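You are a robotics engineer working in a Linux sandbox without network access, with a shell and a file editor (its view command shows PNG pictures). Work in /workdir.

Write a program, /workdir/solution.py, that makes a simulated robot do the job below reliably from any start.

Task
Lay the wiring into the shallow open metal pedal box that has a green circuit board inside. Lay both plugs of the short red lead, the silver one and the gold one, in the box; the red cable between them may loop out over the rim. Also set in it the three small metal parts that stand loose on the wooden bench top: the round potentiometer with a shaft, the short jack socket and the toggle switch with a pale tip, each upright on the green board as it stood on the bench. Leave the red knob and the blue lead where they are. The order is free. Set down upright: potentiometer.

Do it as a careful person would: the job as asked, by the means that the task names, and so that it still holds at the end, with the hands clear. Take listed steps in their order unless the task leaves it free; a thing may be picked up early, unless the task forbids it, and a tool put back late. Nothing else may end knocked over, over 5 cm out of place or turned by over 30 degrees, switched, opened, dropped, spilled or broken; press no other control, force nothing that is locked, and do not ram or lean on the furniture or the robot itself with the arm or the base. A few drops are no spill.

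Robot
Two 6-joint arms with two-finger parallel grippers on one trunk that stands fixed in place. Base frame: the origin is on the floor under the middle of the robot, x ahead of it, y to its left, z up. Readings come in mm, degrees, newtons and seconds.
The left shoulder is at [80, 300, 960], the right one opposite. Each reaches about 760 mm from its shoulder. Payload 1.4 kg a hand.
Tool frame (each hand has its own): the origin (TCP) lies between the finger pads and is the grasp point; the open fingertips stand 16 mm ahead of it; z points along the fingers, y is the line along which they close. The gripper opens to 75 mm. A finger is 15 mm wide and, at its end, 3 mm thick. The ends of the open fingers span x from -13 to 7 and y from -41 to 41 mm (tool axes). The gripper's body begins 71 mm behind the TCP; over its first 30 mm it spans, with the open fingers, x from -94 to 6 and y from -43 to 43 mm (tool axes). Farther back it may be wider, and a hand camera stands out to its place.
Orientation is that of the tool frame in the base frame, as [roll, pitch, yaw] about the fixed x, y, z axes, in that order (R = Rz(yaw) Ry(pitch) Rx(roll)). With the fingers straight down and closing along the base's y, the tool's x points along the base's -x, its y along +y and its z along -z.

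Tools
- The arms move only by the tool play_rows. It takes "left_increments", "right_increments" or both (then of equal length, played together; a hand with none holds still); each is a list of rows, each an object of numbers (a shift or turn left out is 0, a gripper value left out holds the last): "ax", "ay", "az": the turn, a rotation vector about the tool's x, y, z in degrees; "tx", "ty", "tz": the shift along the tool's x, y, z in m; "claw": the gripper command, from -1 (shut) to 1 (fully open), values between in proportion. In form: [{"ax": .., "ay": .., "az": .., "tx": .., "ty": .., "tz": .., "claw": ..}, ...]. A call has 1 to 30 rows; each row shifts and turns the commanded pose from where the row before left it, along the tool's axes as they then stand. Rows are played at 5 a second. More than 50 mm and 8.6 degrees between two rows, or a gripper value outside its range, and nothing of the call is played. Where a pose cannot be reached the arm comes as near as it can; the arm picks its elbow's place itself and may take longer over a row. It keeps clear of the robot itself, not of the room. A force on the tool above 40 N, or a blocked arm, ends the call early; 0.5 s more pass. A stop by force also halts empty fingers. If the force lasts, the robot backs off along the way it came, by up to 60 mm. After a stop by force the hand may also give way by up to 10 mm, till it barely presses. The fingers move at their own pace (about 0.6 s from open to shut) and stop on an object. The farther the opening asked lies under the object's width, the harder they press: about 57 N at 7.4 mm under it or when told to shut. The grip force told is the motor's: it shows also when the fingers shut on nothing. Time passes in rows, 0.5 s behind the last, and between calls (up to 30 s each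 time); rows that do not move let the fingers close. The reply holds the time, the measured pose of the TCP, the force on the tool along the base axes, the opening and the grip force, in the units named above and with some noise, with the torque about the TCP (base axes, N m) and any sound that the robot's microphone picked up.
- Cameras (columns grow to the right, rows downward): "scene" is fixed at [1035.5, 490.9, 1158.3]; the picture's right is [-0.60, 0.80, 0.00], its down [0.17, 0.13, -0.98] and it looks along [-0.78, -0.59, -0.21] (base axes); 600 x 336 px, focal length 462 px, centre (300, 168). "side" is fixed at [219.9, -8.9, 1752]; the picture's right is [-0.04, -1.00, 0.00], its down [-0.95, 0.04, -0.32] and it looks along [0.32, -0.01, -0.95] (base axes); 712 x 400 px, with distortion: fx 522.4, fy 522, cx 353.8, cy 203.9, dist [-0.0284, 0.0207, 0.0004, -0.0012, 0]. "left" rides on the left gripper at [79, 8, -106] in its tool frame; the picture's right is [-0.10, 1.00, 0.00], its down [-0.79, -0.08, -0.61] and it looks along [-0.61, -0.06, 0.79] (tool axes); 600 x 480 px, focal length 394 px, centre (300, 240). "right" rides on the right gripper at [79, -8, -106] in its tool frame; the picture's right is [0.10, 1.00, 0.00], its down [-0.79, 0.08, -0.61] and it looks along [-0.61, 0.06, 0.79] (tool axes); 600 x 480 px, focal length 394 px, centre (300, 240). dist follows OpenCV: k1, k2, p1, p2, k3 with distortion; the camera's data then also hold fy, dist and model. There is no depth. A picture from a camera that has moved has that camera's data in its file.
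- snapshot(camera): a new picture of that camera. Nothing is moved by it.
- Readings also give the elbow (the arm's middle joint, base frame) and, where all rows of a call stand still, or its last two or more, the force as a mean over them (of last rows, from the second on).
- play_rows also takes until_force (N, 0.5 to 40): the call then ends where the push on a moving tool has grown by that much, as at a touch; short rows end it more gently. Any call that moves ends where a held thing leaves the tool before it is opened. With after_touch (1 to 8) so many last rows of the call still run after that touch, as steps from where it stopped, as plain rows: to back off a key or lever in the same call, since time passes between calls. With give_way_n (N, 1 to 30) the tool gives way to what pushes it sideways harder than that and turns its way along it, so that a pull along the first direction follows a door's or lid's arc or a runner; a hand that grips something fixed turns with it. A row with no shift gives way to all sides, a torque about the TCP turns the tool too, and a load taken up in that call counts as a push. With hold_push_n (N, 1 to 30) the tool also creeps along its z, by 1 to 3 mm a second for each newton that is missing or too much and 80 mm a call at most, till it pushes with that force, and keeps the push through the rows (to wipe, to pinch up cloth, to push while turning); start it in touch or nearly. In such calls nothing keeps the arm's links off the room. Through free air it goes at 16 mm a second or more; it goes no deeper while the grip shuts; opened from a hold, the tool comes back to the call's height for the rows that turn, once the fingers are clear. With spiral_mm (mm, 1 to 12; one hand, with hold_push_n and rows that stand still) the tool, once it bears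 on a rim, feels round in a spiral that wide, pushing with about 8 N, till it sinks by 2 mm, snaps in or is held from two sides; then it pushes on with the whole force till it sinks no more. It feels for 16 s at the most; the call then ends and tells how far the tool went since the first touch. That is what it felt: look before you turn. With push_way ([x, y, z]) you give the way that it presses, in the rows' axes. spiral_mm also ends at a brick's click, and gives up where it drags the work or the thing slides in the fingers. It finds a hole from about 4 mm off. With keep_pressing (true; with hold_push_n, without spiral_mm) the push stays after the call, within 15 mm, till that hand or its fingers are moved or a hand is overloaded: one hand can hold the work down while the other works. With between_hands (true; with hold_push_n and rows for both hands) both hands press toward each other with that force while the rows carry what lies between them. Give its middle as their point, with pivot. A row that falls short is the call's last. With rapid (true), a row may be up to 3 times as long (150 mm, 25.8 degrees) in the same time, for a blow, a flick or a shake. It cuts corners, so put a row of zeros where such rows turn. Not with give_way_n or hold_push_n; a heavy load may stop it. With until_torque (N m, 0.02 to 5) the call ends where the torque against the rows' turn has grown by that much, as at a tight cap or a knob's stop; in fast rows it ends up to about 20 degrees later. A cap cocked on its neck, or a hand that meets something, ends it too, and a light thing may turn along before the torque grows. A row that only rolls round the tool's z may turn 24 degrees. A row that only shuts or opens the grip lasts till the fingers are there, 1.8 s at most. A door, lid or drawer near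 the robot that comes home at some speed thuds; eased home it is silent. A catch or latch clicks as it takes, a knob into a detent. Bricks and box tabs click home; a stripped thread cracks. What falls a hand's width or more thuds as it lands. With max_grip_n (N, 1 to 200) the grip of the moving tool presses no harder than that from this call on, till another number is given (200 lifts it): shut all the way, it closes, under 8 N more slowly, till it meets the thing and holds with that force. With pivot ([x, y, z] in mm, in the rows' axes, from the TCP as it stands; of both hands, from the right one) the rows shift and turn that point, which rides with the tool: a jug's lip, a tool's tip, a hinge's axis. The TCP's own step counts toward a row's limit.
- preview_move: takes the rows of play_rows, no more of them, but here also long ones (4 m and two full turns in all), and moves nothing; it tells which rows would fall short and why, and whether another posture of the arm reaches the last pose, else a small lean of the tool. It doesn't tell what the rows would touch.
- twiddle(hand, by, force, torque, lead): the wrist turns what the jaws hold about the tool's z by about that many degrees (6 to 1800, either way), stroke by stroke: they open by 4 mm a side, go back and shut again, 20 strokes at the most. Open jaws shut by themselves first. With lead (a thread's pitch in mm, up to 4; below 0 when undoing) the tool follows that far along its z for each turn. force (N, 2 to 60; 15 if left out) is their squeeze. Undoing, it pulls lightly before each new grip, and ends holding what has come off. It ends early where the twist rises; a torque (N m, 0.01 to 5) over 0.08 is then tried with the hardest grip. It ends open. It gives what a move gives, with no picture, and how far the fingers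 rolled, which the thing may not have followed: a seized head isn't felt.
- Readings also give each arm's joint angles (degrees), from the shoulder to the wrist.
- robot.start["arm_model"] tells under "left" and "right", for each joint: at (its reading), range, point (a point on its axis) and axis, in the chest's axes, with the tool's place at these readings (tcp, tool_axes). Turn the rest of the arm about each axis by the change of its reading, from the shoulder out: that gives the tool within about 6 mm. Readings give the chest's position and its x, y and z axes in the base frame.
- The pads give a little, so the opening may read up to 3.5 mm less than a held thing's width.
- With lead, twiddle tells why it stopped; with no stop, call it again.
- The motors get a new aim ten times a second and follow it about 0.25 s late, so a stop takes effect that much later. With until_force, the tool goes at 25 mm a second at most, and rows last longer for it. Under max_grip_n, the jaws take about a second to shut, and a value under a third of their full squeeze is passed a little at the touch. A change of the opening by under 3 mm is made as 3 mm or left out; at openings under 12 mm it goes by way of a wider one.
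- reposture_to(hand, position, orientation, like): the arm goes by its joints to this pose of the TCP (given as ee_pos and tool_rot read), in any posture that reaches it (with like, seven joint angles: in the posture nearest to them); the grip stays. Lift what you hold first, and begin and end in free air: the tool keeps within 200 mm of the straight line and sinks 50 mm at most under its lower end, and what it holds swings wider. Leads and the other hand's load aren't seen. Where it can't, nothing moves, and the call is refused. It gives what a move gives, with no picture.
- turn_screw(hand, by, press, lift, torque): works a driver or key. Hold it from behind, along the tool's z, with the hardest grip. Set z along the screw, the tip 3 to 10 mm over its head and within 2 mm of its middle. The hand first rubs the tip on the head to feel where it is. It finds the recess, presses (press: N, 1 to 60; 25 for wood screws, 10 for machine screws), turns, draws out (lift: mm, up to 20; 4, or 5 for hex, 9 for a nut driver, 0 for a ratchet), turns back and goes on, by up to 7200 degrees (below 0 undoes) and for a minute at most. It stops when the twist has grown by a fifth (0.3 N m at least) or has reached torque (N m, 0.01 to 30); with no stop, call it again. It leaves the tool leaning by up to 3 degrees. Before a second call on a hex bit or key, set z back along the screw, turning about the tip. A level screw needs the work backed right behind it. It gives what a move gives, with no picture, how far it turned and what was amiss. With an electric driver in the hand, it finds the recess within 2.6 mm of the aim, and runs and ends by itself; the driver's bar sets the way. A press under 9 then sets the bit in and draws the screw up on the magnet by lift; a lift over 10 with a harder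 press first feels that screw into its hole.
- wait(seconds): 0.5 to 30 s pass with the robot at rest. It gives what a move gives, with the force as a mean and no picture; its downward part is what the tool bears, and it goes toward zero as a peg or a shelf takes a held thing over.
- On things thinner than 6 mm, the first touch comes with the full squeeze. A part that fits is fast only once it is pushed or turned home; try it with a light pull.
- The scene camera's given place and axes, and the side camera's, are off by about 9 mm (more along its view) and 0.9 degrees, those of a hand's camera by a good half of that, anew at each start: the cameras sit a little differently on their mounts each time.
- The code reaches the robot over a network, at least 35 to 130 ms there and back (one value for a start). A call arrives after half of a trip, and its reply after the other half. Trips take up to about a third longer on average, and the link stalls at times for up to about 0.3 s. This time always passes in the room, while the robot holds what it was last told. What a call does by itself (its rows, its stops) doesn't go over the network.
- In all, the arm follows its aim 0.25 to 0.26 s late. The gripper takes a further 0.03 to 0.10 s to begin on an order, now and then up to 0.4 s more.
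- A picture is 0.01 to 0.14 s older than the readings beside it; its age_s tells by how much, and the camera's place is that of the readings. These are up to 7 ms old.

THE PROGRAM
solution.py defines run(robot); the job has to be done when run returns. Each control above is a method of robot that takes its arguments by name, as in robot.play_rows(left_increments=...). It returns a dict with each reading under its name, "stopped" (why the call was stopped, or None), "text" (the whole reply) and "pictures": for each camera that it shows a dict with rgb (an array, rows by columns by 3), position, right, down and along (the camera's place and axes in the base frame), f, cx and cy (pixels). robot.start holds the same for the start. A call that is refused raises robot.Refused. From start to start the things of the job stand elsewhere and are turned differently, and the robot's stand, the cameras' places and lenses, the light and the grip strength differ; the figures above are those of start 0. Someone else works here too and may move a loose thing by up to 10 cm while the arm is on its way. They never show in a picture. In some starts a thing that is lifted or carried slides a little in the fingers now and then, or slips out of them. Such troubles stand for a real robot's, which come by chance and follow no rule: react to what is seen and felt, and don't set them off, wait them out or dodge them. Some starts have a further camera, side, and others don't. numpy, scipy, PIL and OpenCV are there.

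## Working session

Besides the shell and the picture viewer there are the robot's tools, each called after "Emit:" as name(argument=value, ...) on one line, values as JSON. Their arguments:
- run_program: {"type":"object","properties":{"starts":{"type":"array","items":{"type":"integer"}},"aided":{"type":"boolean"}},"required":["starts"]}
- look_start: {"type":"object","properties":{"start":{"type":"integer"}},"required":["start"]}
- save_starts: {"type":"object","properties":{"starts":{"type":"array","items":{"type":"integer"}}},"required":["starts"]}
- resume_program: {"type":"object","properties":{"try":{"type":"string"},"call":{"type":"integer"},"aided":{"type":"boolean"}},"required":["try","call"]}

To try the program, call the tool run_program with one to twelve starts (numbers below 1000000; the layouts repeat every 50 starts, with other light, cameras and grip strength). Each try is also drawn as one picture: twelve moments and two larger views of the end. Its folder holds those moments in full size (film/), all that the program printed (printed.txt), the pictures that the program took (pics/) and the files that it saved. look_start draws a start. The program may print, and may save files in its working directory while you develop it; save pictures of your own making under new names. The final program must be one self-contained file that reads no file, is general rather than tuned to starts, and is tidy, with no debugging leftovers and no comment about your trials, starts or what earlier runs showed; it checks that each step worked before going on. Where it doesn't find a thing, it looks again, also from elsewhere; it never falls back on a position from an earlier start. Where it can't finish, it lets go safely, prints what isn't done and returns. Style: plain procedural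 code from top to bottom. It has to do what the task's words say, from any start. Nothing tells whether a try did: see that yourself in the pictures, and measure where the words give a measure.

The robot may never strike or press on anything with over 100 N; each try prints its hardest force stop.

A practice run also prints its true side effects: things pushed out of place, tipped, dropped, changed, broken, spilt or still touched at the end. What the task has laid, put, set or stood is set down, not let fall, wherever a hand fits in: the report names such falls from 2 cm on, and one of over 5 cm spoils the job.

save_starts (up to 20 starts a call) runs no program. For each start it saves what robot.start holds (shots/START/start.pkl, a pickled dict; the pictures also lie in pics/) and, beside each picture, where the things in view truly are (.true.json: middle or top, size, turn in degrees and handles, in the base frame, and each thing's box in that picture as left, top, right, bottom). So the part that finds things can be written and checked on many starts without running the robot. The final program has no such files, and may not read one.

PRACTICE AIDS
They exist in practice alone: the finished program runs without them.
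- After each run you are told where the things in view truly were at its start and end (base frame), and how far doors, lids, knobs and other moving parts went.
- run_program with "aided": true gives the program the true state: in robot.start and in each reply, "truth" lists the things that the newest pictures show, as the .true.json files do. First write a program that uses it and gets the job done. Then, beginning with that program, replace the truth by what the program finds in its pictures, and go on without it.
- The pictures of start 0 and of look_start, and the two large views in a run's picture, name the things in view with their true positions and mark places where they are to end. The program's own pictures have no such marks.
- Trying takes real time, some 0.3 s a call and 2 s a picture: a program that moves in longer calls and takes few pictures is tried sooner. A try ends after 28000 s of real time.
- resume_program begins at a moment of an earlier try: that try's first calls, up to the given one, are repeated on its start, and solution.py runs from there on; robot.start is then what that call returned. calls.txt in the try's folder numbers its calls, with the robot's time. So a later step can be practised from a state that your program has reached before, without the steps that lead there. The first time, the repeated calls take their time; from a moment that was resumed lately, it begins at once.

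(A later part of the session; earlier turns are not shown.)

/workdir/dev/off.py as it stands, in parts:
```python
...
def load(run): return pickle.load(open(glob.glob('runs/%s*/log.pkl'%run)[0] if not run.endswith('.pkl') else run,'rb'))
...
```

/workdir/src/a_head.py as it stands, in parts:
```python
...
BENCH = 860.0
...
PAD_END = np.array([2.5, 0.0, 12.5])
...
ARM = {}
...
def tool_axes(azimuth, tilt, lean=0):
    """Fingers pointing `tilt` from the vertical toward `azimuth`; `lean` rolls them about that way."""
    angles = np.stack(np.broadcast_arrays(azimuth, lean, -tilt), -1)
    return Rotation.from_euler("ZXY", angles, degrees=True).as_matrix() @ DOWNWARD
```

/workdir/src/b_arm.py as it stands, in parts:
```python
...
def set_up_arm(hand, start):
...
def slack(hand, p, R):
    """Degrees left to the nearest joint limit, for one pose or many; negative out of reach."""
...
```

Emit:
run_program(starts=[25,26,27,29,50,52], aided=true)

```text
start 25: the program ran to its end; ended at 453 s after 333 calls; force stops 0; side effects: pot tipped; picture: runs/019_start25/film.png
truly, at the start (base frame, mm): red lead silver plug middle [513.0, -235.0, 867.0], turned -90.0 degrees; open pedal chassis middle [600.0, -120.0, 880.0], turned 180.0 degrees; red lead gold plug middle [513.0, -295.0, 867.0], turned 90.0 degrees; potentiometer middle [573.0, -38.0, 875.0], turned -122.0 degrees; spare jack middle [498.0, 34.0, 868.0], turned -63.0 degrees; spare toggle middle [693.0, 141.0, 880.0], turned 150.0 degrees; blue lead silver plug middle [513.0, -375.0, 867.0], turned -90.0 degrees; spare knob middle [520.0, 180.0, 867.0], turned 90.0 degrees; blue lead gold plug middle [513.0, -435.0, 867.0], turned 90.0 degrees; red lead middle [625.0, -259.0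, 864.0]; blue lead middle [625.0, -399.0, 864.0]; rechargeable battery middle [550.0, -555.0, 889.0], turned -90.0 degrees; rechargeable battery middle [550.0, -585.0, 889.0], turned -90.0 degrees; battery holder middle [550.0, -600.0, 871.0], turned -90.0 degrees; guitar lead silver plug middle [731.0, -207.0, 867.0], turned 151.0 degrees; rechargeable battery middle [550.0, -615.0, 889.0], turned -90.0 degrees
truly, at the end (base frame, mm): red lead silver plug middle [605.0, -117.0, 896.0], turned 91.0 degrees; open pedal chassis middle [599.0, -126.0, 880.0], turned -179.0 degrees; red lead gold plug middle [596.0, -151.0, 896.0], turned 77.0 degrees; potentiometer middle [604.0, -59.0, 869.0], turned -122.0 degrees; spare jack middle [617.0, -94.0, 896.0], turned -70.0 degrees; spare toggle middle [561.0, -122.0, 908.0], turned 142.0 degrees; blue lead silver plug middle [513.0, -375.0, 867.0], turned -90.0 degrees; blue lead gold plug middle [513.0, -435.0, 867.0], turned 90.0 degrees; spare knob middle [520.0, 180.0, 867.0], turned 90.0 degrees; rechargeable battery middle [550.0, -555.0, 889.0], turned -90.0 degrees; rechargeable battery middle [550.0, -585.0, 889.0], turned -90.0 degrees; blue lead middle [625.0, -399.0, 864.0]; battery holder middle [550.0, -600.0, 871.0], turned -90.0 degrees; rechargeable battery middle [550.0, -615.0, 889.0], turned -90.0 degrees; rechargeable battery middle [550.0, -645.0, 889.0], turned -90.0 degrees
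truly, parts that move: tuner power switch turns from -12 (shut) to 12 (open) degrees: -12 at the start, -12 to -12 on the way, -12 at the end; fuzz footswitch slides from 0 (shut) to 3 (open) mm: -0 at the start, -0 to -0 on the way, -0 at the end; guitar sixth string slides from 0 (shut) to 3 (open) mm: -0 at the start, -0 to -0 on the way, -0 at the end; guitar fifth string slides from 0 (shut) to 3 (open) mm: -0 at the start, -0 to -0 on the way, -0 at the end; guitar volume knob turns from 0 (shut) to 300 (open) degrees: 300 at the start, 300 to 300 on the way, 300 at the end; guitar tone knob turns from 0 (shut) to 300 (open) degrees: 300 at the start, 300 to 300 on the way, 300 at the end
Trouble: injected drop
Trouble: injected drop
Trouble: the potentiometer is not to be found
Trouble: the potentiometer is not to be found
Trouble: the potentiometer is not to be found
Trouble: the potentiometer is not to be found
Trouble: injected drop
Trouble: something is in the way of the toggle
Trouble: injected drop
Trouble: injected drop
The jack is in the box.
Not done: the potentiometer is not in the box.
The toggle is in the box.
The silver plug is in the box.
The gold plug is in the box.

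start 26: the program ran to its end; ended at 358 s after 271 calls; force stops 0; side effects: none; picture: runs/019_start26/film.png
truly, at the start (base frame, mm): red lead silver plug middle [463.0, -235.0, 867.0], turned -90.0 degrees; open pedal chassis middle [453.0, -54.0, 880.0], turned 178.0 degrees; red lead gold plug middle [463.0, -295.0, 867.0], turned 90.0 degrees; potentiometer middle [576.0, 107.0, 875.0], turned -173.0 degrees; spare jack middle [415.0, 154.0, 868.0], turned 134.0 degrees; spare toggle middle [576.0, -79.0, 880.0], turned -74.0 degrees; blue lead silver plug middle [463.0, -375.0, 867.0], turned -90.0 degrees; spare knob middle [470.0, 180.0, 867.0], turned 90.0 degrees; blue lead gold plug middle [463.0, -435.0, 867.0], turned 90.0 degrees; red lead middle [575.0, -259.0, 864.0]; blue lead middle [575.0, -399.0, 864.0]; rechargeable battery middle [500.0, -555.0, 889.0], turned -90.0 degrees; guitar lead silver plug middle [681.0, -207.0, 867.0], turned 151.0 degrees; rechargeable battery middle [500.0, -585.0, 889.0], turned -90.0 degrees; battery holder middle [500.0, -600.0, 871.0], turned -90.0 degrees; rechargeable battery middle [500.0, -615.0, 889.0], turned -90.0 degrees
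truly, at the end (base frame, mm): red lead silver plug middle [464.0, -63.0, 896.0], turned 111.0 degrees; open pedal chassis middle [454.0, -56.0, 880.0], turned 179.0 degrees; red lead gold plug middle [469.0, -91.0, 895.0], turned 95.0 degrees; potentiometer middle [441.0, -41.0, 903.0], turned -174.0 degrees; spare jack middle [464.0, -27.0, 896.0], turned 160.0 degrees; spare toggle middle [414.0, -52.0, 908.0], turned -110.0 degrees; blue lead silver plug middle [463.0, -375.0, 867.0], turned -90.0 degrees; blue lead gold plug middle [463.0, -435.0, 867.0], turned 90.0 degrees; spare knob middle [470.0, 180.0, 867.0], turned 90.0 degrees; rechargeable battery middle [500.0, -555.0, 889.0], turned -90.0 degrees; rechargeable battery middle [500.0, -585.0, 889.0], turned -90.0 degrees; blue lead middle [575.0, -399.0, 864.0]; battery holder middle [500.0, -600.0, 871.0], turned -90.0 degrees; rechargeable battery middle [500.0, -615.0, 889.0], turned -90.0 degrees; rechargeable battery middle [500.0, -645.0, 889.0], turned -90.0 degrees; guitar lead silver plug middle [681.0, -207.0, 867.0], turned 151.0 degrees
truly, parts that move: tuner power switch turns from -12 (shut) to 12 (open) degrees: -12 at the start, -12 to -12 on the way, -12 at the end; guitar volume knob turns from 0 (shut) to 300 (open) degrees: 300 at the start, 300 to 300 on the way, 300 at the end
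Trouble: injected drop
Trouble: injected drop
Trouble: injected drop
Trouble: injected drop
Trouble: injected drop
The jack is in the box.
The potentiometer is in the box.
The toggle is in the box.
The silver plug is in the box.
The gold plug is in the box.

start 27: the program ran to its end; ended at 657 s after 461 calls; force stops 0; side effects: pot tipped; toggle tipped; picture: runs/019_start27/film.png
truly, at the start (base frame, mm): red lead silver plug middle [463.0, -135.0, 867.0], turned -90.0 degrees; open pedal chassis middle [522.0, -3.0, 880.0], turned -132.0 degrees; red lead gold plug middle [463.0, -195.0, 867.0], turned 90.0 degrees; potentiometer middle [546.0, 216.0, 875.0], turned 135.0 degrees; spare jack middle [593.0, 281.0, 868.0], turned 160.0 degrees; spare toggle middle [529.0, 124.0, 880.0], turned -140.0 degrees; spare knob middle [470.0, 280.0, 867.0], turned 90.0 degrees; blue lead silver plug middle [463.0, -275.0, 867.0], turned -90.0 degrees; blue lead gold plug middle [463.0, -335.0, 867.0], turned 90.0 degrees; blue lead middle [575.0, -299.0, 864.0]; rechargeable battery middle [500.0, -455.0, 889.0], turned -90.0 degrees; rechargeable battery middle [500.0, -485.0, 889.0], turned -90.0 degrees; battery holder middle [500.0, -500.0, 871.0], turned -90.0 degrees; red lead middle [575.0, -159.0, 864.0]; rechargeable battery middle [500.0, -515.0, 889.0], turned -90.0 degrees; rechargeable battery middle [500.0, -545.0, 889.0], turned -90.0 degrees
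truly, at the end (base frame, mm): red lead silver plug middle [513.0, -2.0, 896.0], turned -86.0 degrees; open pedal chassis middle [522.0, -3.0, 880.0], turned -132.0 degrees; red lead gold plug middle [500.0, -29.0, 896.0], turned -93.0 degrees; potentiometer middle [592.0, 175.0, 872.0], turned 134.0 degrees; spare jack middle [567.0, 8.0, 896.0], turned 142.0 degrees; spare toggle middle [591.0, 76.0, 867.0], turned -64.0 degrees; blue lead gold plug middle [463.0, -335.0, 867.0], turned 90.0 degrees; spare knob middle [470.0, 280.0, 867.0], turned 90.0 degrees; blue lead silver plug middle [463.0, -275.0, 867.0], turned -90.0 degrees; rechargeable battery middle [500.0, -455.0, 889.0], turned -90.0 degrees; rechargeable battery middle [500.0, -485.0, 889.0], turned -90.0 degrees; rechargeable battery middle [500.0, -515.0, 889.0], turned -90.0 degrees; battery holder middle [500.0, -500.0, 871.0], turned -90.0 degrees; rechargeable battery middle [500.0, -545.0, 889.0], turned -90.0 degrees; blue lead middle [575.0, -299.0, 864.0]; guitar pickup middle [490.0, -670.0, 869.0], turned -100.0 degrees
truly, parts that move: tuner power switch turns from -12 (shut) to 12 (open) degrees: -12 at the start, -12 to -12 on the way, -12 at the end
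Trouble: injected drop
Trouble: injected drop
Trouble: the potentiometer is not to be found
Trouble: the potentiometer is not to be found
Trouble: the potentiometer is not to be found
Trouble: the potentiometer is not to be found
Trouble: injected drop
Trouble: the left hand cannot look at [ 648. -355.  870.]
Trouble: the left hand cannot look at [ 650. -358.  870.]
Trouble: the left hand cannot look at [ 651. -357.  870.]
Trouble: the left hand cannot look at [ 630. -354.  870.]
Trouble: injected drop
Trouble: injected drop
The jack is in the box.
Not done: the potentiometer is not in the box.
Not done: the toggle is not in the box.
The silver plug is in the box.
The gold plug is in the box.

start 29: the program ran to its end; ended at 591 s after 417 calls; force stops 0; side effects: spare jack tipped; picture: runs/019_start29/film.png
truly, at the start (base frame, mm): red lead silver plug middle [463.0, -135.0, 867.0], turned -90.0 degrees; open pedal chassis middle [538.0, -10.0, 880.0], turned -26.0 degrees; red lead gold plug middle [463.0, -195.0, 867.0], turned 90.0 degrees; potentiometer middle [536.0, 121.0, 875.0], turned -87.0 degrees; spare jack middle [466.0, 208.0, 868.0], turned -123.0 degrees; spare toggle middle [579.0, 207.0, 880.0], turned -161.0 degrees; spare knob middle [470.0, 280.0, 867.0], turned 90.0 degrees; blue lead silver plug middle [463.0, -275.0, 867.0], turned -90.0 degrees; blue lead gold plug middle [463.0, -335.0, 867.0], turned 90.0 degrees; blue lead middle [575.0, -299.0, 864.0]; rechargeable battery middle [500.0, -455.0, 889.0], turned -90.0 degrees; rechargeable battery middle [500.0, -485.0, 889.0], turned -90.0 degrees; battery holder middle [500.0, -500.0, 871.0], turned -90.0 degrees; red lead middle [575.0, -159.0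, 864.0]; rechargeable battery middle [500.0, -515.0, 889.0], turned -90.0 degrees; rechargeable battery middle [500.0, -545.0, 889.0], turned -90.0 degrees
truly, at the end (base frame, mm): red lead silver plug middle [546.0, -16.0, 896.0], turned 124.0 degrees; open pedal chassis middle [537.0, -9.0, 880.0], turned -26.0 degrees; red lead gold plug middle [560.0, -32.0, 896.0], turned 114.0 degrees; potentiometer middle [508.0, 6.0, 903.0], turned -99.0 degrees; spare jack middle [536.0, 11.0, 895.0], turned 164.0 degrees; spare toggle middle [509.0, 34.0, 908.0], turned -169.0 degrees; blue lead gold plug middle [463.0, -335.0, 867.0], turned 90.0 degrees; spare knob middle [470.0, 280.0, 867.0], turned 90.0 degrees; blue lead silver plug middle [463.0, -275.0, 867.0], turned -90.0 degrees; rechargeable battery middle [500.0, -455.0, 889.0], turned -90.0 degrees; rechargeable battery middle [500.0, -485.0, 889.0], turned -90.0 degrees; rechargeable battery middle [500.0, -515.0, 889.0], turned -90.0 degrees; battery holder middle [500.0, -500.0, 871.0], turned -90.0 degrees; rechargeable battery middle [500.0, -545.0, 889.0], turned -90.0 degrees; blue lead middle [575.0, -299.0, 864.0]; guitar pickup middle [490.0, -670.0, 869.0], turned -100.0 degrees
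truly, parts that move: tuner power switch turns from -12 (shut) to 12 (open) degrees: -12 at the start, -12 to -12 on the way, -12 at the end; guitar tone knob turns from 0 (shut) to 300 (open) degrees: 300 at the start, 300 to 300 on the way, 300 at the end
Trouble: injected drop
Trouble: the jack is not to be found
Trouble: the jack is not to be found
Trouble: the jack is not to be found
Trouble: the jack is not to be found
Trouble: injected drop
Trouble: injected drop
Trouble: injected drop
Trouble: the fingers do not get down to the gold plug
Trouble: the fingers do not get down to the gold plug
Trouble: the fingers do not get down to the gold plug
Trouble: injected drop
Not done: the jack is not in the box.
The potentiometer is in the box.
The toggle is in the box.
The silver plug is in the box.
The gold plug is in the box.

start 50: the program ran to its end; ended at 446 s after 320 calls; force stops 0; side effects: pot tipped; picture: runs/019_start50/film.png
truly, at the start (base frame, mm): red lead silver plug middle [513.0, -185.0, 867.0], turned -90.0 degrees; open pedal chassis middle [583.0, -31.0, 880.0], turned -3.0 degrees; red lead gold plug middle [513.0, -245.0, 867.0], turned 90.0 degrees; potentiometer middle [492.0, 122.0, 875.0], turned 36.0 degrees; spare jack middle [530.0, 184.0, 868.0], turned 136.0 degrees; spare toggle middle [610.0, 49.0, 880.0], turned -130.0 degrees; blue lead silver plug middle [513.0, -325.0, 867.0], turned -90.0 degrees; spare knob middle [520.0, 230.0, 867.0], turned 90.0 degrees; blue lead gold plug middle [513.0, -385.0, 867.0], turned 90.0 degrees; blue lead middle [625.0, -349.0, 864.0]; red lead middle [625.0, -209.0, 864.0]; rechargeable battery middle [550.0, -505.0, 889.0], turned -90.0 degrees; rechargeable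 battery middle [550.0, -535.0, 889.0], turned -90.0 degrees; battery holder middle [550.0, -550.0, 871.0], turned -90.0 degrees; rechargeable battery middle [550.0, -565.0, 889.0], turned -90.0 degrees; rechargeable battery middle [550.0, -595.0, 889.0], turned -90.0 degrees
truly, at the end (base frame, mm): red lead silver plug middle [570.0, -36.0, 896.0], turned -128.0 degrees; open pedal chassis middle [581.0, -29.0, 880.0], turned -1.0 degrees; red lead gold plug middle [571.0, -60.0, 896.0], turned -121.0 degrees; potentiometer middle [501.0, 100.0, 869.0], turned 119.0 degrees; spare jack middle [572.0, -6.0, 896.0], turned 154.0 degrees; spare toggle middle [548.0, -1.0, 908.0], turned -135.0 degrees; blue lead gold plug middle [513.0, -385.0, 867.0], turned 90.0 degrees; blue lead silver plug middle [513.0, -325.0, 867.0], turned -90.0 degrees; spare knob middle [520.0, 230.0, 867.0], turned 90.0 degrees; rechargeable battery middle [550.0, -505.0, 889.0], turned -90.0 degrees; rechargeable battery middle [550.0, -535.0, 889.0], turned -90.0 degrees; battery holder middle [550.0, -550.0, 871.0], turned -90.0 degrees; rechargeable battery middle [550.0, -565.0, 889.0], turned -90.0 degrees; blue lead middle [625.0, -349.0, 864.0]; rechargeable battery middle [550.0, -595.0, 889.0], turned -90.0 degrees; guitar pickup middle [540.0, -720.0, 869.0], turned -100.0 degrees
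truly, parts that move: tuner power switch turns from -12 (shut) to 12 (open) degrees: -12 at the start, -12 to -12 on the way, -12 at the end
Trouble: injected drop
Trouble: injected drop
Trouble: the potentiometer is not to be found
Trouble: the potentiometer is not to be found
Trouble: the potentiometer is not to be found
Trouble: the potentiometer is not to be found
Trouble: injected drop
Trouble: injected drop
Trouble: injected drop
The jack is in the box.
Not done: the potentiometer is not in the box.
The toggle is in the box.
The silver plug is in the box.
The gold plug is in the box.

start 52: the program ran to its end; ended at 543 s after 389 calls; force stops 0; side effects: toggle tipped; picture: runs/019_start52/film.png
truly, at the start (base frame, mm): red lead silver plug middle [463.0, -185.0, 867.0], turned -90.0 degrees; open pedal chassis middle [568.0, -79.0, 880.0], turned -97.0 degrees; red lead gold plug middle [463.0, -245.0, 867.0], turned 90.0 degrees; potentiometer middle [516.0, 15.0, 875.0], turned -63.0 degrees; spare jack middle [491.0, 122.0, 868.0], turned 50.0 degrees; spare toggle middle [463.0, 159.0, 880.0], turned 131.0 degrees; blue lead silver plug middle [463.0, -325.0, 867.0], turned -90.0 degrees; spare knob middle [470.0, 230.0, 867.0], turned 90.0 degrees; blue lead gold plug middle [463.0, -385.0, 867.0], turned 90.0 degrees; blue lead middle [575.0, -349.0, 864.0]; red lead middle [575.0, -209.0, 864.0]; rechargeable battery middle [500.0, -505.0, 889.0], turned -90.0 degrees; rechargeable battery middle [500.0, -535.0, 889.0], turned -90.0 degrees; battery holder middle [500.0, -550.0, 871.0], turned -90.0 degrees; rechargeable battery middle [500.0, -565.0, 889.0], turned -90.0 degrees; guitar lead silver plug middle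 [681.0, -157.0, 867.0], turned 151.0 degrees
truly, at the end (base frame, mm): red lead silver plug middle [568.0, -103.0, 896.0], turned 64.0 degrees; open pedal chassis middle [576.0, -70.0, 880.0], turned -94.0 degrees; red lead gold plug middle [572.0, -148.0, 868.0], turned -161.0 degrees; potentiometer middle [580.0, -66.0, 903.0], turned -81.0 degrees; spare jack middle [576.0, -35.0, 896.0], turned 65.0 degrees; spare toggle middle [510.0, 114.0, 869.0], turned -47.0 degrees; blue lead gold plug middle [463.0, -385.0, 867.0], turned 90.0 degrees; blue lead silver plug middle [463.0, -325.0, 867.0], turned -90.0 degrees; spare knob middle [470.0, 230.0, 867.0], turned 90.0 degrees; rechargeable battery middle [500.0, -505.0, 889.0], turned -90.0 degrees; rechargeable battery middle [500.0, -535.0, 889.0], turned -90.0 degrees; battery holder middle [500.0, -550.0, 871.0], turned -90.0 degrees; rechargeable battery middle [500.0, -565.0, 889.0], turned -90.0 degrees; blue lead middle [575.0, -349.0, 864.0]; rechargeable battery middle [500.0, -595.0, 889.0], turned -90.0 degrees; battery tester middle [680.0, -500.0, 901.0], turned -90.0 degrees
truly, parts that move: tuner power switch turns from -12 (shut) to 12 (open) degrees: -12 at the start, -12 to -12 on the way, -12 at the end; battery tester contact arm turns from 0 (shut) to 110 (open) degrees: -0 at the start, -0 to -0 on the way, -0 at the end
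Trouble: injected drop
Trouble: injected drop
Trouble: injected drop
Trouble: the toggle is not to be found
Trouble: the toggle is not to be found
Trouble: the toggle is not to be found
Trouble: the toggle is not to be found
Trouble: injected drop
Trouble: the fingers got no proper hold of the silver plug
Trouble: the fingers do not get down to the silver plug
Trouble: the fingers do not get down to the gold plug
Trouble: the fingers do not get down to the gold plug
Trouble: the right arm was stopped (None)
Trouble: the right arm was stopped (None)
Trouble: the fingers do not get down to the gold plug
Trouble: the fingers do not get down to the gold plug
The jack is in the box.
The potentiometer is in the box.
Not done: the toggle is not in the box.
The silver plug is in the box.
Not done: the gold plug is not in the box.
```

```bash
cd /workdir && grep -hE -A1 'DROP' runs/019*/notes.txt | grep -v '^--' | paste - - | sed -E 's/\[[0-9]+\] +fell//' | cut -c1-130; sed -n '/===== silver/,$p' runs/019_start52/notes.txt | grep -vE 'survey|inspect|box' | cut -c1-140 | head -90
```

```text
[16] DROP jack 18 20 [610.2 -91.3 911.3] 13.96	 [([619.0, -89.0, 896.0], 0)]
[24] DROP potentiometer 3 12 [578.8 -45.5 878.4] -32.59	 [([604.0, -59.0, 869.0], 115)]
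[81] DROP toggle 2 34 [695.7 127.3 862.1] -206.01	 [([690.0, 134.0, 880.0], 2)]
[98] DROP silver plug 6 19 [ 556.8 -214.7  891.5] -38.1	 [([539.0, -207.0, 868.0], 90)]
[109] DROP gold plug 11 11 [ 601.3 -157.1  914. ] 18.66	 [([596.0, -151.0, 896.0], 90)]
[16] DROP jack 16 22 [480.   17.1 901.4] -18.85	 [([469.0, 11.0, 868.0], 0)]
[28] DROP potentiometer 12 25 [531.2  28.2 884.3] -31.97	 [([515.0, 25.0, 875.0], 0)]
[40] DROP toggle 7 21 [550.9 -81.2 890.1] -24.13	 [([534.0, -79.0, 880.0], 0)]
[55] DROP silver plug 20 21 [495.7 -57.4 910.4] 33.65	 [([467.0, -69.0, 897.0], 93)]
[66] DROP gold plug 5 13 [ 521.6 -138.2  883.6] -40.82	 [([495.0, -148.0, 868.0], 89)]
[16] DROP jack 18 30 [603.3 109.7 893.1] -73.37	 [([597.0, 110.0, 868.0], 0)]
[28] DROP potentiometer 11 25 [553.9 133.  906.3] -58.86	 [([592.0, 175.0, 872.0], 90)]
[85] DROP toggle 10 17 [548.6  69.6 904.3] -5.74	 [([591.0, 76.0, 867.0], 90)]
[169] DROP silver plug 19 19 [541.6 -11.3 913.8] 31.76	 [([523.0, -12.0, 897.0], 92)]
[176] DROP gold plug 1 13 [ 533.2 -122.5  877.8] -38.21	 [([515.0, -123.0, 868.0], 87)]
[19] DROP jack 21 24 [542.8  38.4 904. ] 4.76	 [([536.0, 11.0, 895.0], 109)]
[88] DROP potentiometer 17 17 [512.6   5.7 906.5] 26.5	 [([509.0, 6.0, 903.0], 0)]
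[96] DROP toggle 13 22 [550.9  95.5 883.4] -48.8	 [([545.0, 95.0, 880.0], 0)]
[111] DROP silver plug 8 19 [515.9 -85.6 899.9] -32.54	 [([498.0, -87.0, 872.0], 74)]
[145] DROP gold plug 1 13 [603.2 -63.9 871.3] -20.02	 [([589.0, -77.0, 868.0], 87)]
[15] DROP jack 8 23 [560.6 128.1 882.9] -113.39	 [([562.0, 132.0, 868.0], 0)]
[26] DROP potentiometer 6 21 [518.8  94.1 880. ] -78.74	 [([501.0, 100.0, 869.0], 114)]
[83] DROP toggle 14 14 [544.1  -6.8 901.3] 23.04	 [([550.0, -2.0, 908.0], 0)]
[97] DROP silver plug 12 20 [570.7 -97.4 905.3] -16.61	 [([558.0, -94.0, 868.0], 90)]
[108] DROP gold plug 7 13 [ 588.8 -104.8  896.5] -25.46	 [([585.0, -105.0, 868.0], 88)]
[16] DROP jack 14 24 [551.4   3.6 900.8] -20.41	 [([544.0, 6.0, 868.0], 0)]
[28] DROP potentiometer 13 15 [557.1 -66.4 917.5] 26.82	 [([575.0, -82.0, 903.0], 0)]
[39] DROP toggle 5 29 [500.3 135.2 881.7] -144.49	 [([510.0, 114.0, 869.0], 90)]
[117] DROP silver plug 11 16 [ 552.9 -129.5  911.9] 6.87	 [([528.0, -122.0, 895.0], 90)]
[111] ===== silver plug 383.6 267
[114] locate gold plug 0 [ 480.4 -248.7  864.2] [ 1. -0. -0.] 0.67 | err [-2.2 -4.2 -2.8] tilt 90 yaw 90.0
[115] locate silver plug 0 [ 478.9 -186.8  866.4] [ 1. -0. -0.] 0.61 | err [-4.  -2.3 -0.2] tilt 90 yaw -90.0
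[115] layout 1.7 [ 580.9 -107.7  896. ] 12
[115] grasp silver plug tilt 43 42 az -1 w 37
[116] track silver plug [3.4 1.4 0.8] 0.42 | err [-0.6 -0.9  0.3] tilt 90 yaw -90.0
[116] at grasp [-0.5 -0.5  0.2]
[117] track silver plug [-1.6  0.4  0. ] 0.45 | err [-2.2 -0.4  0.3] tilt 90 yaw -90.0
[117] closed 13.7 [ 5.   0.  10.5]
[117] DROP silver plug 11 16 [ 552.9 -129.5  911.9] 6.87
[118]    fell [([528.0, -122.0, 895.0], 90)]
[118] TROUBLE injected drop
[119] ===== silver plug 416.0 290
[120] locate silver plug 0 [ 545.6 -123.5  894.9] [ 1.   0.1 -0. ] 0.57 | err [-1.5 -3.1  0.1] tilt 90 yaw -82.0
[120] layout 0.0 [ 584.5 -106.5  896. ] -14
[120] grasp silver plug tilt 37 41 az 32 w 37
[121] track silver plug [0.7 2.1 1.8] 0.44 | err [-0.8 -1.1  2. ] tilt 90 yaw -82.0
[121] at grasp [-0.5 -1.2  0. ]
[122] track silver plug [-0.2  1.2 -0.9] 0.39 | err [-1.   0.1  0.8] tilt 90 yaw -81.0
[122] closed 0.0 [ 4.  0. 13.]
[122] TROUBLE the fingers got no proper hold of the silver plug
[123] ===== silver plug 433.2 303
[124] locate silver plug 0 [ 559.2 -121.1  894.7] [ 1.   0.1 -0. ] 0.6 | err [-0.3 -4.2 -0.1] tilt 90 yaw -86.0
[124] layout 1.6 [ 583.9 -102.8  896. ] 15
[124] grasp silver plug tilt 43 41 az 11 w 30
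[125] track silver plug [1.7 0.9 1.9] 0.47 | err [ 1.4 -3.3  1.7] tilt 90 yaw -86.0
[125] at grasp [3.5 1.6 5.9]
[126] track silver plug [-0.3  0.9 -1.4] 0.39 | err [ 1.1 -2.4 -0.6] tilt 90 yaw -86.0
[126] TROUBLE the fingers do not get down to the silver plug
[127] ===== silver plug 446.9 314
[128] locate silver plug 0 [ 559.9 -120.1  894.9] [ 1.   0.1 -0. ] 0.57 | err [ 0.4 -3.4 -1. ] tilt 90 yaw -86.0
[128] layout 1.5 [ 583.6 -103.   896. ] 14
[128] grasp silver plug tilt 43 34 az -16 w 37
[129] track silver plug [1.1 1.1 1.5] 0.63 | err [ 1.5 -2.2  0.4] tilt 90 yaw -86.0
[129] at grasp [-0.3 -0.6  1.1]
[130] track silver plug [-2.1  1.1 -0.6] 0.55 | err [-0.6 -1.  -0.1] tilt 90 yaw -86.0
[130] closed 13.3 [ 6.9  0.  11.6]
[131] load silver plug 1 [-1.2 -0.9  1.8] [0.9 0.3 0.2] 4 0.57 13.3 | err [1.5 2.3 0.5] tilt 78 yaw -91.0
[131] release silver plug tilt 33 az 28 miss 3
[131] touched [1.3 1.9 2.6]
[132] load silver plug 1 [-0.4 -0.   0. ] [1.  0.2 0. ] 0 0.64 13.3 | err [0.3 3.7 1.3] tilt 88 yaw -81.0
[132]    truth | err [-0.1  1.7 -1. ] tilt 88 yaw -81.0
[133] ===== gold plug 475.6 337
[134] locate gold plug 0 [ 591.  -149.8  864.9] [1.  0.2 0.1] 0.65 | err [ 0.6 -4.2 -4.1] tilt 84 yaw -160.0
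[134] layout 1.5 [ 595.7 -119.1  896. ] 5
[134] grasp gold plug tilt 35 43 az 23 w 24
[135] track gold plug [1.4 5.7 4.1] 0.67 | err [ 2.1  1.4 -0.2] tilt 84 yaw -160.0
[135] grasp gold plug tilt 35 47 az 30 w 24
[136] track gold plug [ 0.3 -2.6  1.2] 0.52 | err [ 2.4 -1.2  1. ] tilt 84 yaw -160.0
[136] at grasp [ 6.2  5.8 20. ]
[137] track gold plug [-0.6 -0.6 -1.2] 0.44 | err [ 1.8 -1.8 -0.1] tilt 84 yaw -160.0
[137] TROUBLE the fingers do not get down to the gold plug
[138] ===== gold plug 490.3 348
[139] locate gold plug 0 [ 592.  -148.5  867.7] [1.  0.2 0.1] 0.7 | err [ 1.7 -2.6 -1.6] tilt 84 yaw -160.0
[139] layout 1.5 [ 595.8 -119.5  896. ] 5
[139] grasp gold plug tilt 30 41 az 24 w 24
[140] track gold plug [1.2 1.6 2.5] 0.61 | err [ 2.9 -1.1  1.1] tilt 84 yaw -160.0
[140] at grasp [ 7.6  2.2 26. ]
[141] track gold plug [-1.   0.3 -1.9] 0.66 | err [ 4.4  0.2 -0.9] tilt 84 yaw -162.0
[141] TROUBLE the fingers do not get down to the gold plug
[142] ===== gold plug 501.4 357
[143] locate gold plug 0 [ 592.1 -148.4  867.5] [1.  0.2 0.1] 0.7 | err [ 3.1 -2.  -1.7] tilt 84 yaw -162.0
[143] layout 1.6 [ 596.5 -118.9  896. ] 5
[143] grasp gold plug tilt 30 39 az 24 w 24
[144] track gold plug [1.1 1.5 2.1] 0.65 | err [ 4.2 -0.5  0.4] tilt 84 yaw -162.0
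[144] at grasp [ 7.7  2.6 26.6]
[145] track gold plug [-0.9  2.3 -1.9] 0.65 | err [ 3.3  1.8 -1.4] tilt 84 yaw -162.0
[145] TROUBLE the right arm was stopped (None)
[145] TROUBLE the right arm was stopped (None)
[146] ===== gold plug 514.2 367
[147] locate gold plug 0 [ 591.9 -148.8  867.2] [1.  0.2 0.1] 0.69 | err [ 2.1 -2.9 -2.1] tilt 84 yaw -161.0
[147] layout 1.6 [ 597.1 -119.3  896. ] 5
[147] grasp gold plug tilt 30 37 az 25 w 24
[148] track gold plug [0.3 1.3 2.1] 0.63 | err [ 2.4 -1.7  0.2] tilt 84 yaw -161.0
[148] at grasp [-2.1 -0.1 26.2]
[149] track gold plug [-0.5  1.4 -1.9] 0.65 | err [ 2.9  0.7 -1.6] tilt 84 yaw -161.0
[149] TROUBLE the fingers do not get down to the gold plug
[150] ===== gold plug 524.8 376
[151] locate gold plug 0 [ 595.2 -147.6  864.6] [1.  0.2 0.1] 0.7 | err [ 6.2 -0.7 -5. ] tilt 84 yaw -161.0
[151] layout 1.6 [ 597.2 -119.3  896. ] 5
[151] grasp gold plug tilt 32 39 az 28 w 24
[152] track gold plug [-2.3  1.   4.8] 0.63 | err [3.8 0.3 0.2] tilt 84 yaw -161.0
[152] grasp gold plug tilt 32 37 az 21 w 24
[153] track gold plug [-1.   1.5 -0.5] 0.66 | err [ 2.8  1.8 -0.3] tilt 84 yaw -161.0
[153] at grasp [-8.8 -2.2  1. ]
[154] track gold plug [-0.9 -0.1  0.1] 0.54 | err [ 1.9  1.7 -0.1] tilt 84 yaw -161.0
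[154] TROUBLE the fingers do not get down to the gold plug
[155] END 542.8 389 cpu 57.16 ['jack', 'potentiometer', 'silver plug']
```

```bash
cd /workdir && cat > dev/t20.py <<'E'
exec(open('/workdir/dev/off.py').read())
st=pickle.load(open('shots/0/start.pkl','rb')); set_up_arm('left',st); base=ARM['left']['base']; print(base,ARM['left']['links'],ARM['left']['tcp'])
for r in (280,320,360,400,450,500,550,600,650):
    t=base+[r,0,0]; t[2]=BENCH+10; row=[]
    for sw in (0,30,60,75,90,105,120,-60,-90):
        tilt=np.arange(-60,61,2); R=tool_axes(np.full(len(tilt),sw),tilt); ok=slack('left',t-R@PAD_END,R)>2
        row.append('%4d..%3d'%(tilt[ok].min(),tilt[ok].max()) if ok.any() else '    -    ')
    print(r,' '.join(row))
E
python dev/t20.py
```

```text
[ 60.  299.9 959.9] [np.float64(20.000249998437518), np.float64(263.99049225303554), np.float64(252.1826917137653), np.float64(74.0563116191409)] [ 43.9   0.  166.3]
280  -24.. 36  -28.. 46  -42.. 60  -54.. 54  -60.. 36  -60.. 18  -60.. -6  -42.. 60  -60.. 36
320  -18.. 46  -22.. 54  -34.. 60  -48.. 60  -60.. 40  -60.. 18  -60.. -8  -34.. 60  -60.. 40
360  -14.. 54  -16.. 60  -28.. 60  -40.. 60  -60.. 42  -60.. 18  -60..-12  -28.. 60  -60.. 42
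400   -8.. 60  -10.. 60  -18.. 60  -32.. 60  -56.. 44  -60.. 18  -60..-16  -18.. 60  -56.. 44
450    0.. 60    0.. 60   -6.. 60  -16.. 60  -44.. 46  -60.. 18  -60..-22   -6.. 60  -44.. 46
500   12.. 60   10.. 60   10.. 60   10.. 60     -      -60..  4  -58..-30   10.. 60     -    
550   22.. 60   24.. 60   34.. 60     -         -         -         -       34.. 60     -    
600   32.. 60   36.. 60   58.. 60     -         -         -         -       58.. 60     -    
650   44.. 60   48.. 60     -         -         -         -         -         -         -    
```

```bash
cd /workdir && cat build.sh && wc -l src/* && cat src/a_head.py src/b_arm.py
```

```text
#!/bin/bash
cd /workdir; cat src/a_head.py src/b_arm.py src/c_see.py src/d_find.py src/e_plan.py src/f_job.py dev/hooks.py > solution.py; python -c "import ast;ast.parse(open('solution.py').read())" && echo built
  120 src/a_head.py
  191 src/b_arm.py
  282 src/c_see.py
  144 src/d_find.py
  189 src/e_plan.py
  295 src/f_job.py
 1221 total
"""Lay the red lead's plugs in the pedal box and stand the three loose parts on its board.

Both hands first find the box and calibrate their arm and camera on the board's resistors.
Each thing is then found, gripped, carried, set down and checked with the hand cameras.
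Lengths are mm and a pose is (position, rotation matrix). Heights count from BENCH; the
calibration measures how each arm really stands to it.
"""
import itertools

import cv2
import numpy as np
from scipy.optimize import least_squares
from scipy.spatial.transform import Rotation

BENCH = 860.0
UP = np.array([0.0, 0.0, 1.0])
DOWNWARD = np.diag([-1.0, 1.0, -1.0])
SIDE = {"left": 1, "right": -1}

# The box in its own frame: half length, half width and height.
RIM = np.array([60.0, 47.5, 30.0])
BOARD = np.array([50.0, 38.0, 27.5])
RESISTORS = np.array([[36 - 12 * i, 26 - 11 * j, 29.3] for j in range(3) for i in range(7)])
RESISTOR_COLOURS = np.array([(i + j) % 3 for j in range(3) for i in range(7)])
POSTS = np.array([[-30.0, -22.0, 40.0], [30.0, -22.0, 40.0]])

# Each thing is a stack of cylinders (from, to, radius, colour) along its axis; its pose is
# (origin, axis). Cues are places on the axis whose colour gives it away. It is gripped at
# `grip` on the axis, where it is `width` thick, and needs `room` beside a plug's fingers.
THINGS = {
    "jack": {
        "shape": [(0, 3.7, 8.65, "brown"), (3.7, 16, 4.55, "grey"), (9, 11, 6.4, "metal"), (16, 16.1, 2.8, "dark")],
        "cues": [(14, "grey"), (2, "brown")], "grip": 21, "width": 9.5, "room": 19},
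    "potentiometer": {
        "shape": [(0, 10.6, 11.8, "metal"), (10.6, 19, 4.4, "brass"), (19, 30, 2.7, "grey")],
        "cues": [(16, "brass"), (29, "grey")], "grip": 30, "width": 6, "room": 24},
    "toggle": {
        "shape": [(0, 15.6, 10.5, None), (15.6, 23, 5.55, "metal"), (23, 39.6, 3.5, "pale")],
        "block": [9, 7, 7.8], "cues": [(27, "pale"), (37, "pale")], "grip": 36.5, "width": 7.5, "room": 29},
    "silver plug": {
        "shape": [(-47.2, -20.4, 3.1, "grey"), (-20.4, 19.1, 7.22, "grey"), (19.1, 30, 3.85, "dark"), (30, 41, 3.25, "red")],
        "cues": [(37, "red"), (0, "grey"), (-35, "grey")], "grip": 2, "width": 15},
    "gold plug": {
        "shape": [(-47.2, -20.4, 3.1, "grey"), (-20.4, 19.1, 7.22, "brass"), (19.1, 30, 3.85, "dark"), (30, 41, 3.25, "red")],
        "cues": [(37, "red"), (0, "brass"), (-35, "grey")], "grip": 2, "width": 15},
}
PARTS = ("jack", "potentiometer", "toggle")
PLUGS = ("silver plug", "gold plug")
PLUG_RADIUS = 7.5

# The hand in its tool frame.
TIP = np.array([6.0, 1.0, 16.0])
PAD = np.array([-4.5, 0.0, 8.0])
PAD_END = np.array([2.5, 0.0, 12.5])
CAMERA = np.array([79.0, 0.0, -106.0])
FRICTION = np.radians([0.12, 0.4, 0.4, 0.3, 0.2, 0.2])

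ARM = {}
WORLD = {}
SEEN = {}
GOAL = {}
GRIPS = {name: [] for name in THINGS}
PLACED = []
RANDOM = np.random.default_rng(0)


class Trouble(Exception):
    """A step did not work out."""


# ---------------------------------------------------------------- geometry

def rot(vector):
    return cv2.Rodrigues(np.asarray(vector, float))[0]


def unrot(R):
    return Rotation.from_matrix(R).as_rotvec()


def turn(degrees):
    return rot(UP * np.radians(degrees))


def heading(vector):
    return np.degrees(np.arctan2(vector[1], vector[0]))


def wrap(degrees, period=360):
    return (degrees + period / 2) % period - period / 2


def norm(vectors):
    return np.linalg.norm(vectors, axis=-1)


def unit(vectors):
    return vectors / (norm(vectors)[..., None] + 1e-9)


def level(degrees):
    """Level unit vectors with these headings."""
    angle = np.radians(degrees)
    return np.stack([np.cos(angle), np.sin(angle), np.zeros_like(angle)], -1)


def angle_between(a, b):
    return np.degrees(np.arccos(np.clip((a * b).sum(-1), -1, 1)))


def ramp(value, middle, width):
    return np.clip((value - middle) / width + 0.5, 0, 1)


def tool_axes(azimuth, tilt, lean=0):
    """Fingers pointing `tilt` from the vertical toward `azimuth`; `lean` rolls them about that way."""
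    angles = np.stack(np.broadcast_arrays(azimuth, lean, -tilt), -1)
    return Rotation.from_euler("ZXY", angles, degrees=True).as_matrix() @ DOWNWARD


# ---------------------------------------------------------------- arm model

def set_up_arm(hand, start):
    model = start["arm_model"][hand]
    base, shoulder, _, elbow, pitch, yaw, roll = np.array(model["point"]) + start["chest position"]
    axis = np.array(model["axis"][6])
    wrist = roll + axis * ((yaw - roll) @ axis)
    tcp = np.array(model["tcp"]) + start["chest position"]
    arm = ARM[hand] = {
        "base": np.array([base[0], base[1], shoulder[2]]),
        "links": [norm((shoulder - base)[:2]), norm(elbow - shoulder), norm(pitch - elbow), norm(wrist - pitch)],
        "tcp": np.array(model["tool_axes"]) @ (tcp - wrist),
        "errors": np.zeros(13), "mount": np.zeros(3), "sightings": [], "load": None,
    }
    take_readings(hand, start)
    arm["command"] = arm["read"]
    arm["wrist_limit"] = arm["q"][3] + np.radians(model["range"][4][1] - model["at"][4])


def take_readings(hand, reply):
    arm = ARM[hand]
    R = Rotation.from_euler("xyz", reply[hand + "_tool_rot"], degrees=True).as_matrix()
    arm["read"] = np.array(reply[hand + "_ee_pos"]), R
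    arm["q"] = joints(hand, *arm["read"])
    arm["width"] = reply[hand + "_width"]


def joints(hand, p, R):
    """Angles (base, upper arm's rise, elbow bend, wrist bend, yaw, roll) for one pose or many."""
    arm = ARM[hand]
    offset, upper, fore, link = arm["links"]
    w = p - R @ arm["tcp"] - arm["base"]
    base = np.arctan2(w[..., 1], w[..., 0])
    M = R @ DOWNWARD
    c, s = np.cos(base)[..., None], np.sin(base)[..., None]
    outward, across = c * M[..., 0, :] + s * M[..., 1, :], c * M[..., 1, :] - s * M[..., 0, :]
    lean = -np.arctan2(outward[..., 2], M[..., 2, 2])
    r = norm(w[..., :2]) - offset - link * np.sin(lean)
    z = w[..., 2] + link * np.cos(lean)
    bend = np.arccos(np.clip((r * r + z * z - upper ** 2 - fore ** 2) / (2 * upper * fore), -1, 1))
    rise = np.arctan2(z, r) + np.arctan2(fore * np.sin(bend), upper + fore * np.cos(bend))
    return np.stack([base, rise, bend, rise - bend + np.pi / 2 - lean,
                     -np.arcsin(np.clip(across[..., 2], -1, 1)), np.arctan2(across[..., 0], across[..., 1])], -1)


def forward(hand, q):
    arm = ARM[hand]
    offset, upper, fore, link = arm["links"]
    angles = np.array([q[1], q[1] - q[2], q[1] - q[2] - q[3]])
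    lengths = np.array([upper, fore, link])
    plane = rot(UP * q[0])
    R = plane @ rot([0, -angles[2] - np.pi / 2, 0]) @ rot([q[4], 0, 0]) @ rot(UP * q[5]) @ DOWNWARD
    wrist = arm["base"] + plane @ [offset + lengths @ np.cos(angles), 0, lengths @ np.sin(angles)]
    return wrist + R @ arm["tcp"], R


def joint_error(q, errors):
    """True minus read angles: an offset in each joint and the sag of those that bear weight."""
    upper, fore, hand = np.cos([q[1], q[1] - q[2], q[1] - q[2] - q[3]])
    sag = errors[6:9] * [1.0 - upper, fore - 0.8, hand - 0.5]
    return np.radians(errors[:6] + np.r_[0, sag, 0, 0])


def true_pose(hand, q=None, errors=None):
    arm = ARM[hand]
    q = arm["q"] if q is None else q
    errors = arm["errors"] if errors is None else errors
    p, R = forward(hand, q + joint_error(q, errors))
    return p + UP * errors[9], R


def joints_for(hand, p, R):
    """The angles that will be read when the tool truly has this pose."""
    errors = ARM[hand]["errors"]
    q = joints(hand, p - UP * errors[9], R)
    return q - joint_error(q, errors)


def slack(hand, p, R):
    """Degrees left to the nearest joint limit, for one pose or many; negative out of reach."""
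    arm = ARM[hand]
    q = np.degrees(joints(hand, p - UP * arm["errors"][9], R))
    bend = q[..., 2]
    q = q - arm["errors"][:6]
    return np.min([np.minimum(bend, q[..., 2]) - 16, np.degrees(arm["wrist_limit"]) - 3 - q[..., 3],
                   110 - q[..., 1], 140 - q[..., 2], 70 - abs(q[..., 4]), 110 - abs(q[..., 5])], axis=0)


# ---------------------------------------------------------------- motion

def play(robot, hand, poses, width=None, **options):
    """Command these poses one row each; Trouble if the arm is stopped on the way."""
    arm = ARM[hand]
    for first in range(0, len(poses), 30):
        rows = []
        p0, R0 = arm["command"]
        for p, R in poses[first:first + 30]:
            step = np.r_[R0.T @ (p - p0) / 1000, np.degrees(unrot(R0.T @ R))]
            rows.append(dict(zip(("tx", "ty", "tz", "ax", "ay", "az"), step.tolist())))
            p0, R0 = p, R
        if width is not None:
            rows[0]["claw"] = float(np.clip(width / 37.5 - 1, -1, 1))
        try:
            reply = robot.play_rows(**{hand + "_increments": rows}, **options)
        except robot.Refused as refusal:
            raise Trouble(f"a move of the {hand} arm was refused ({refusal})")
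        take_readings(hand, reply)
        arm["command"] = p0, R0
        if reply["stopped"] or norm(arm["read"][0] - p0) > 30:
            arm["command"] = arm["read"]
            raise Trouble(f"the {hand} arm was stopped ({reply['stopped']})")


def run_through(robot, hand, path, width=None):
    """Follow joint waypoints, leading each joint a little to make up for its friction."""
    now = joints(hand, *ARM[hand]["command"])
    lead = now - ARM[hand]["q"]
    poses = []
    for before, q in zip([ARM[hand]["q"]] + path, path):
        lead = np.clip(lead + (q - before), -FRICTION, FRICTION)
        poses.append(forward(hand, q + lead))
    play(robot, hand, poses, width)


def lowest(p, R):
    return np.minimum((p + R @ TIP)[..., 2], (p + R @ CAMERA)[..., 2] - 20)


def raised(hand, q, p, height):
    """Joint angles after the shoulder alone has lifted the tool from p by about this height."""
    return q + np.multiply.outer(height / norm((p - ARM[hand]["base"])[..., :2]), np.eye(6)[1])


def above(hand, p, R, height):
    return true_pose(hand, raised(hand, joints_for(hand, p, R), p, height))


def travel(robot, hand, p, R, width=None, pace=30):
    """Swing to a pose, never under the lower of the two ends and just over what is in the way."""
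    direct = np.linspace(ARM[hand]["q"], joints_for(hand, p, R), 40)
    ps, Rs = map(np.array, zip(*[true_pose(hand, q) for q in direct]))
    lifts = lift_over(hand, ps, Rs, max(ARM[hand]["width"], width or 0))
    lifts = np.minimum(np.maximum.accumulate(lifts), np.maximum.accumulate(lifts[::-1])[::-1])
    lifts = (lifts - np.maximum(norm((ps[:, None] - ps)[..., :2]) - 8, 0)).max(1)
    lifts = np.maximum(lifts, lowest(ps, Rs)[[0, -1]].min() - lowest(ps, Rs))
    path = np.vstack([direct[0], raised(hand, direct, ps, lifts), direct[-1]])
    poses = [true_pose(hand, q) for q in path]
    times = np.cumsum([0] + [max(norm(p1 - p0) / pace, np.degrees(norm(unrot(R1 @ R0.T))) / 5, 1e-6)
                             for (p0, R0), (p1, R1) in zip(poses, poses[1:])])
    shares = np.linspace(0, 1, int(1.25 * times[-1]) + 3)[1:]
    moments = times[-1] * (shares + shares ** 2 * (3 - 2 * shares)) / 2
    run_through(robot, hand, list(np.transpose([np.interp(moments, times, angles) for angles in path.T])), width)


def glide(robot, hand, p, R, width=None, pace=8):
    """Move along a straight line."""
    p0, R0 = true_pose(hand)
    twist = unrot(R @ R0.T)
    count = int(max(norm(p - p0) / pace, np.degrees(norm(twist)) / 3)) + 1
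    shares = np.linspace(0, 1, count + 1)[1:]
    run_through(robot, hand, [joints_for(hand, p0 + (p - p0) * s, rot(twist * s) @ R0) for s in shares], width)


def settle(robot, hand, p, R, across=1.0, height=1.5, tries=6):
    """Nudge the command until the tool has come to rest at the pose; tell whether it has."""
    arm = ARM[hand]
    for attempt in range(tries + 1):
        miss = p - true_pose(hand)[0]
        if norm(miss[:2]) < across and abs(miss[2]) < height:
            return True
        if attempt < tries:
            now, axes = arm["command"]
            if norm(now - arm["read"][0]) > 14:
                break
            play(robot, hand, [(now + 0.7 * miss * min(1, 6 / norm(miss)), axes)])
    return False


def set_fingers(robot, hand, width, **options):
    """Work the fingers with the arm at rest; their opening afterwards tells what they hold."""
    for attempt in range(2):
        try:
            return play(robot, hand, [ARM[hand]["command"]] * 3, width, **options)
        except Trouble:
            continue


def park(robot, hand):
    travel(robot, hand, ARM[hand]["base"] + [250, 70 * SIDE[hand], 60], tool_axes(10 * SIDE[hand], 25))
```

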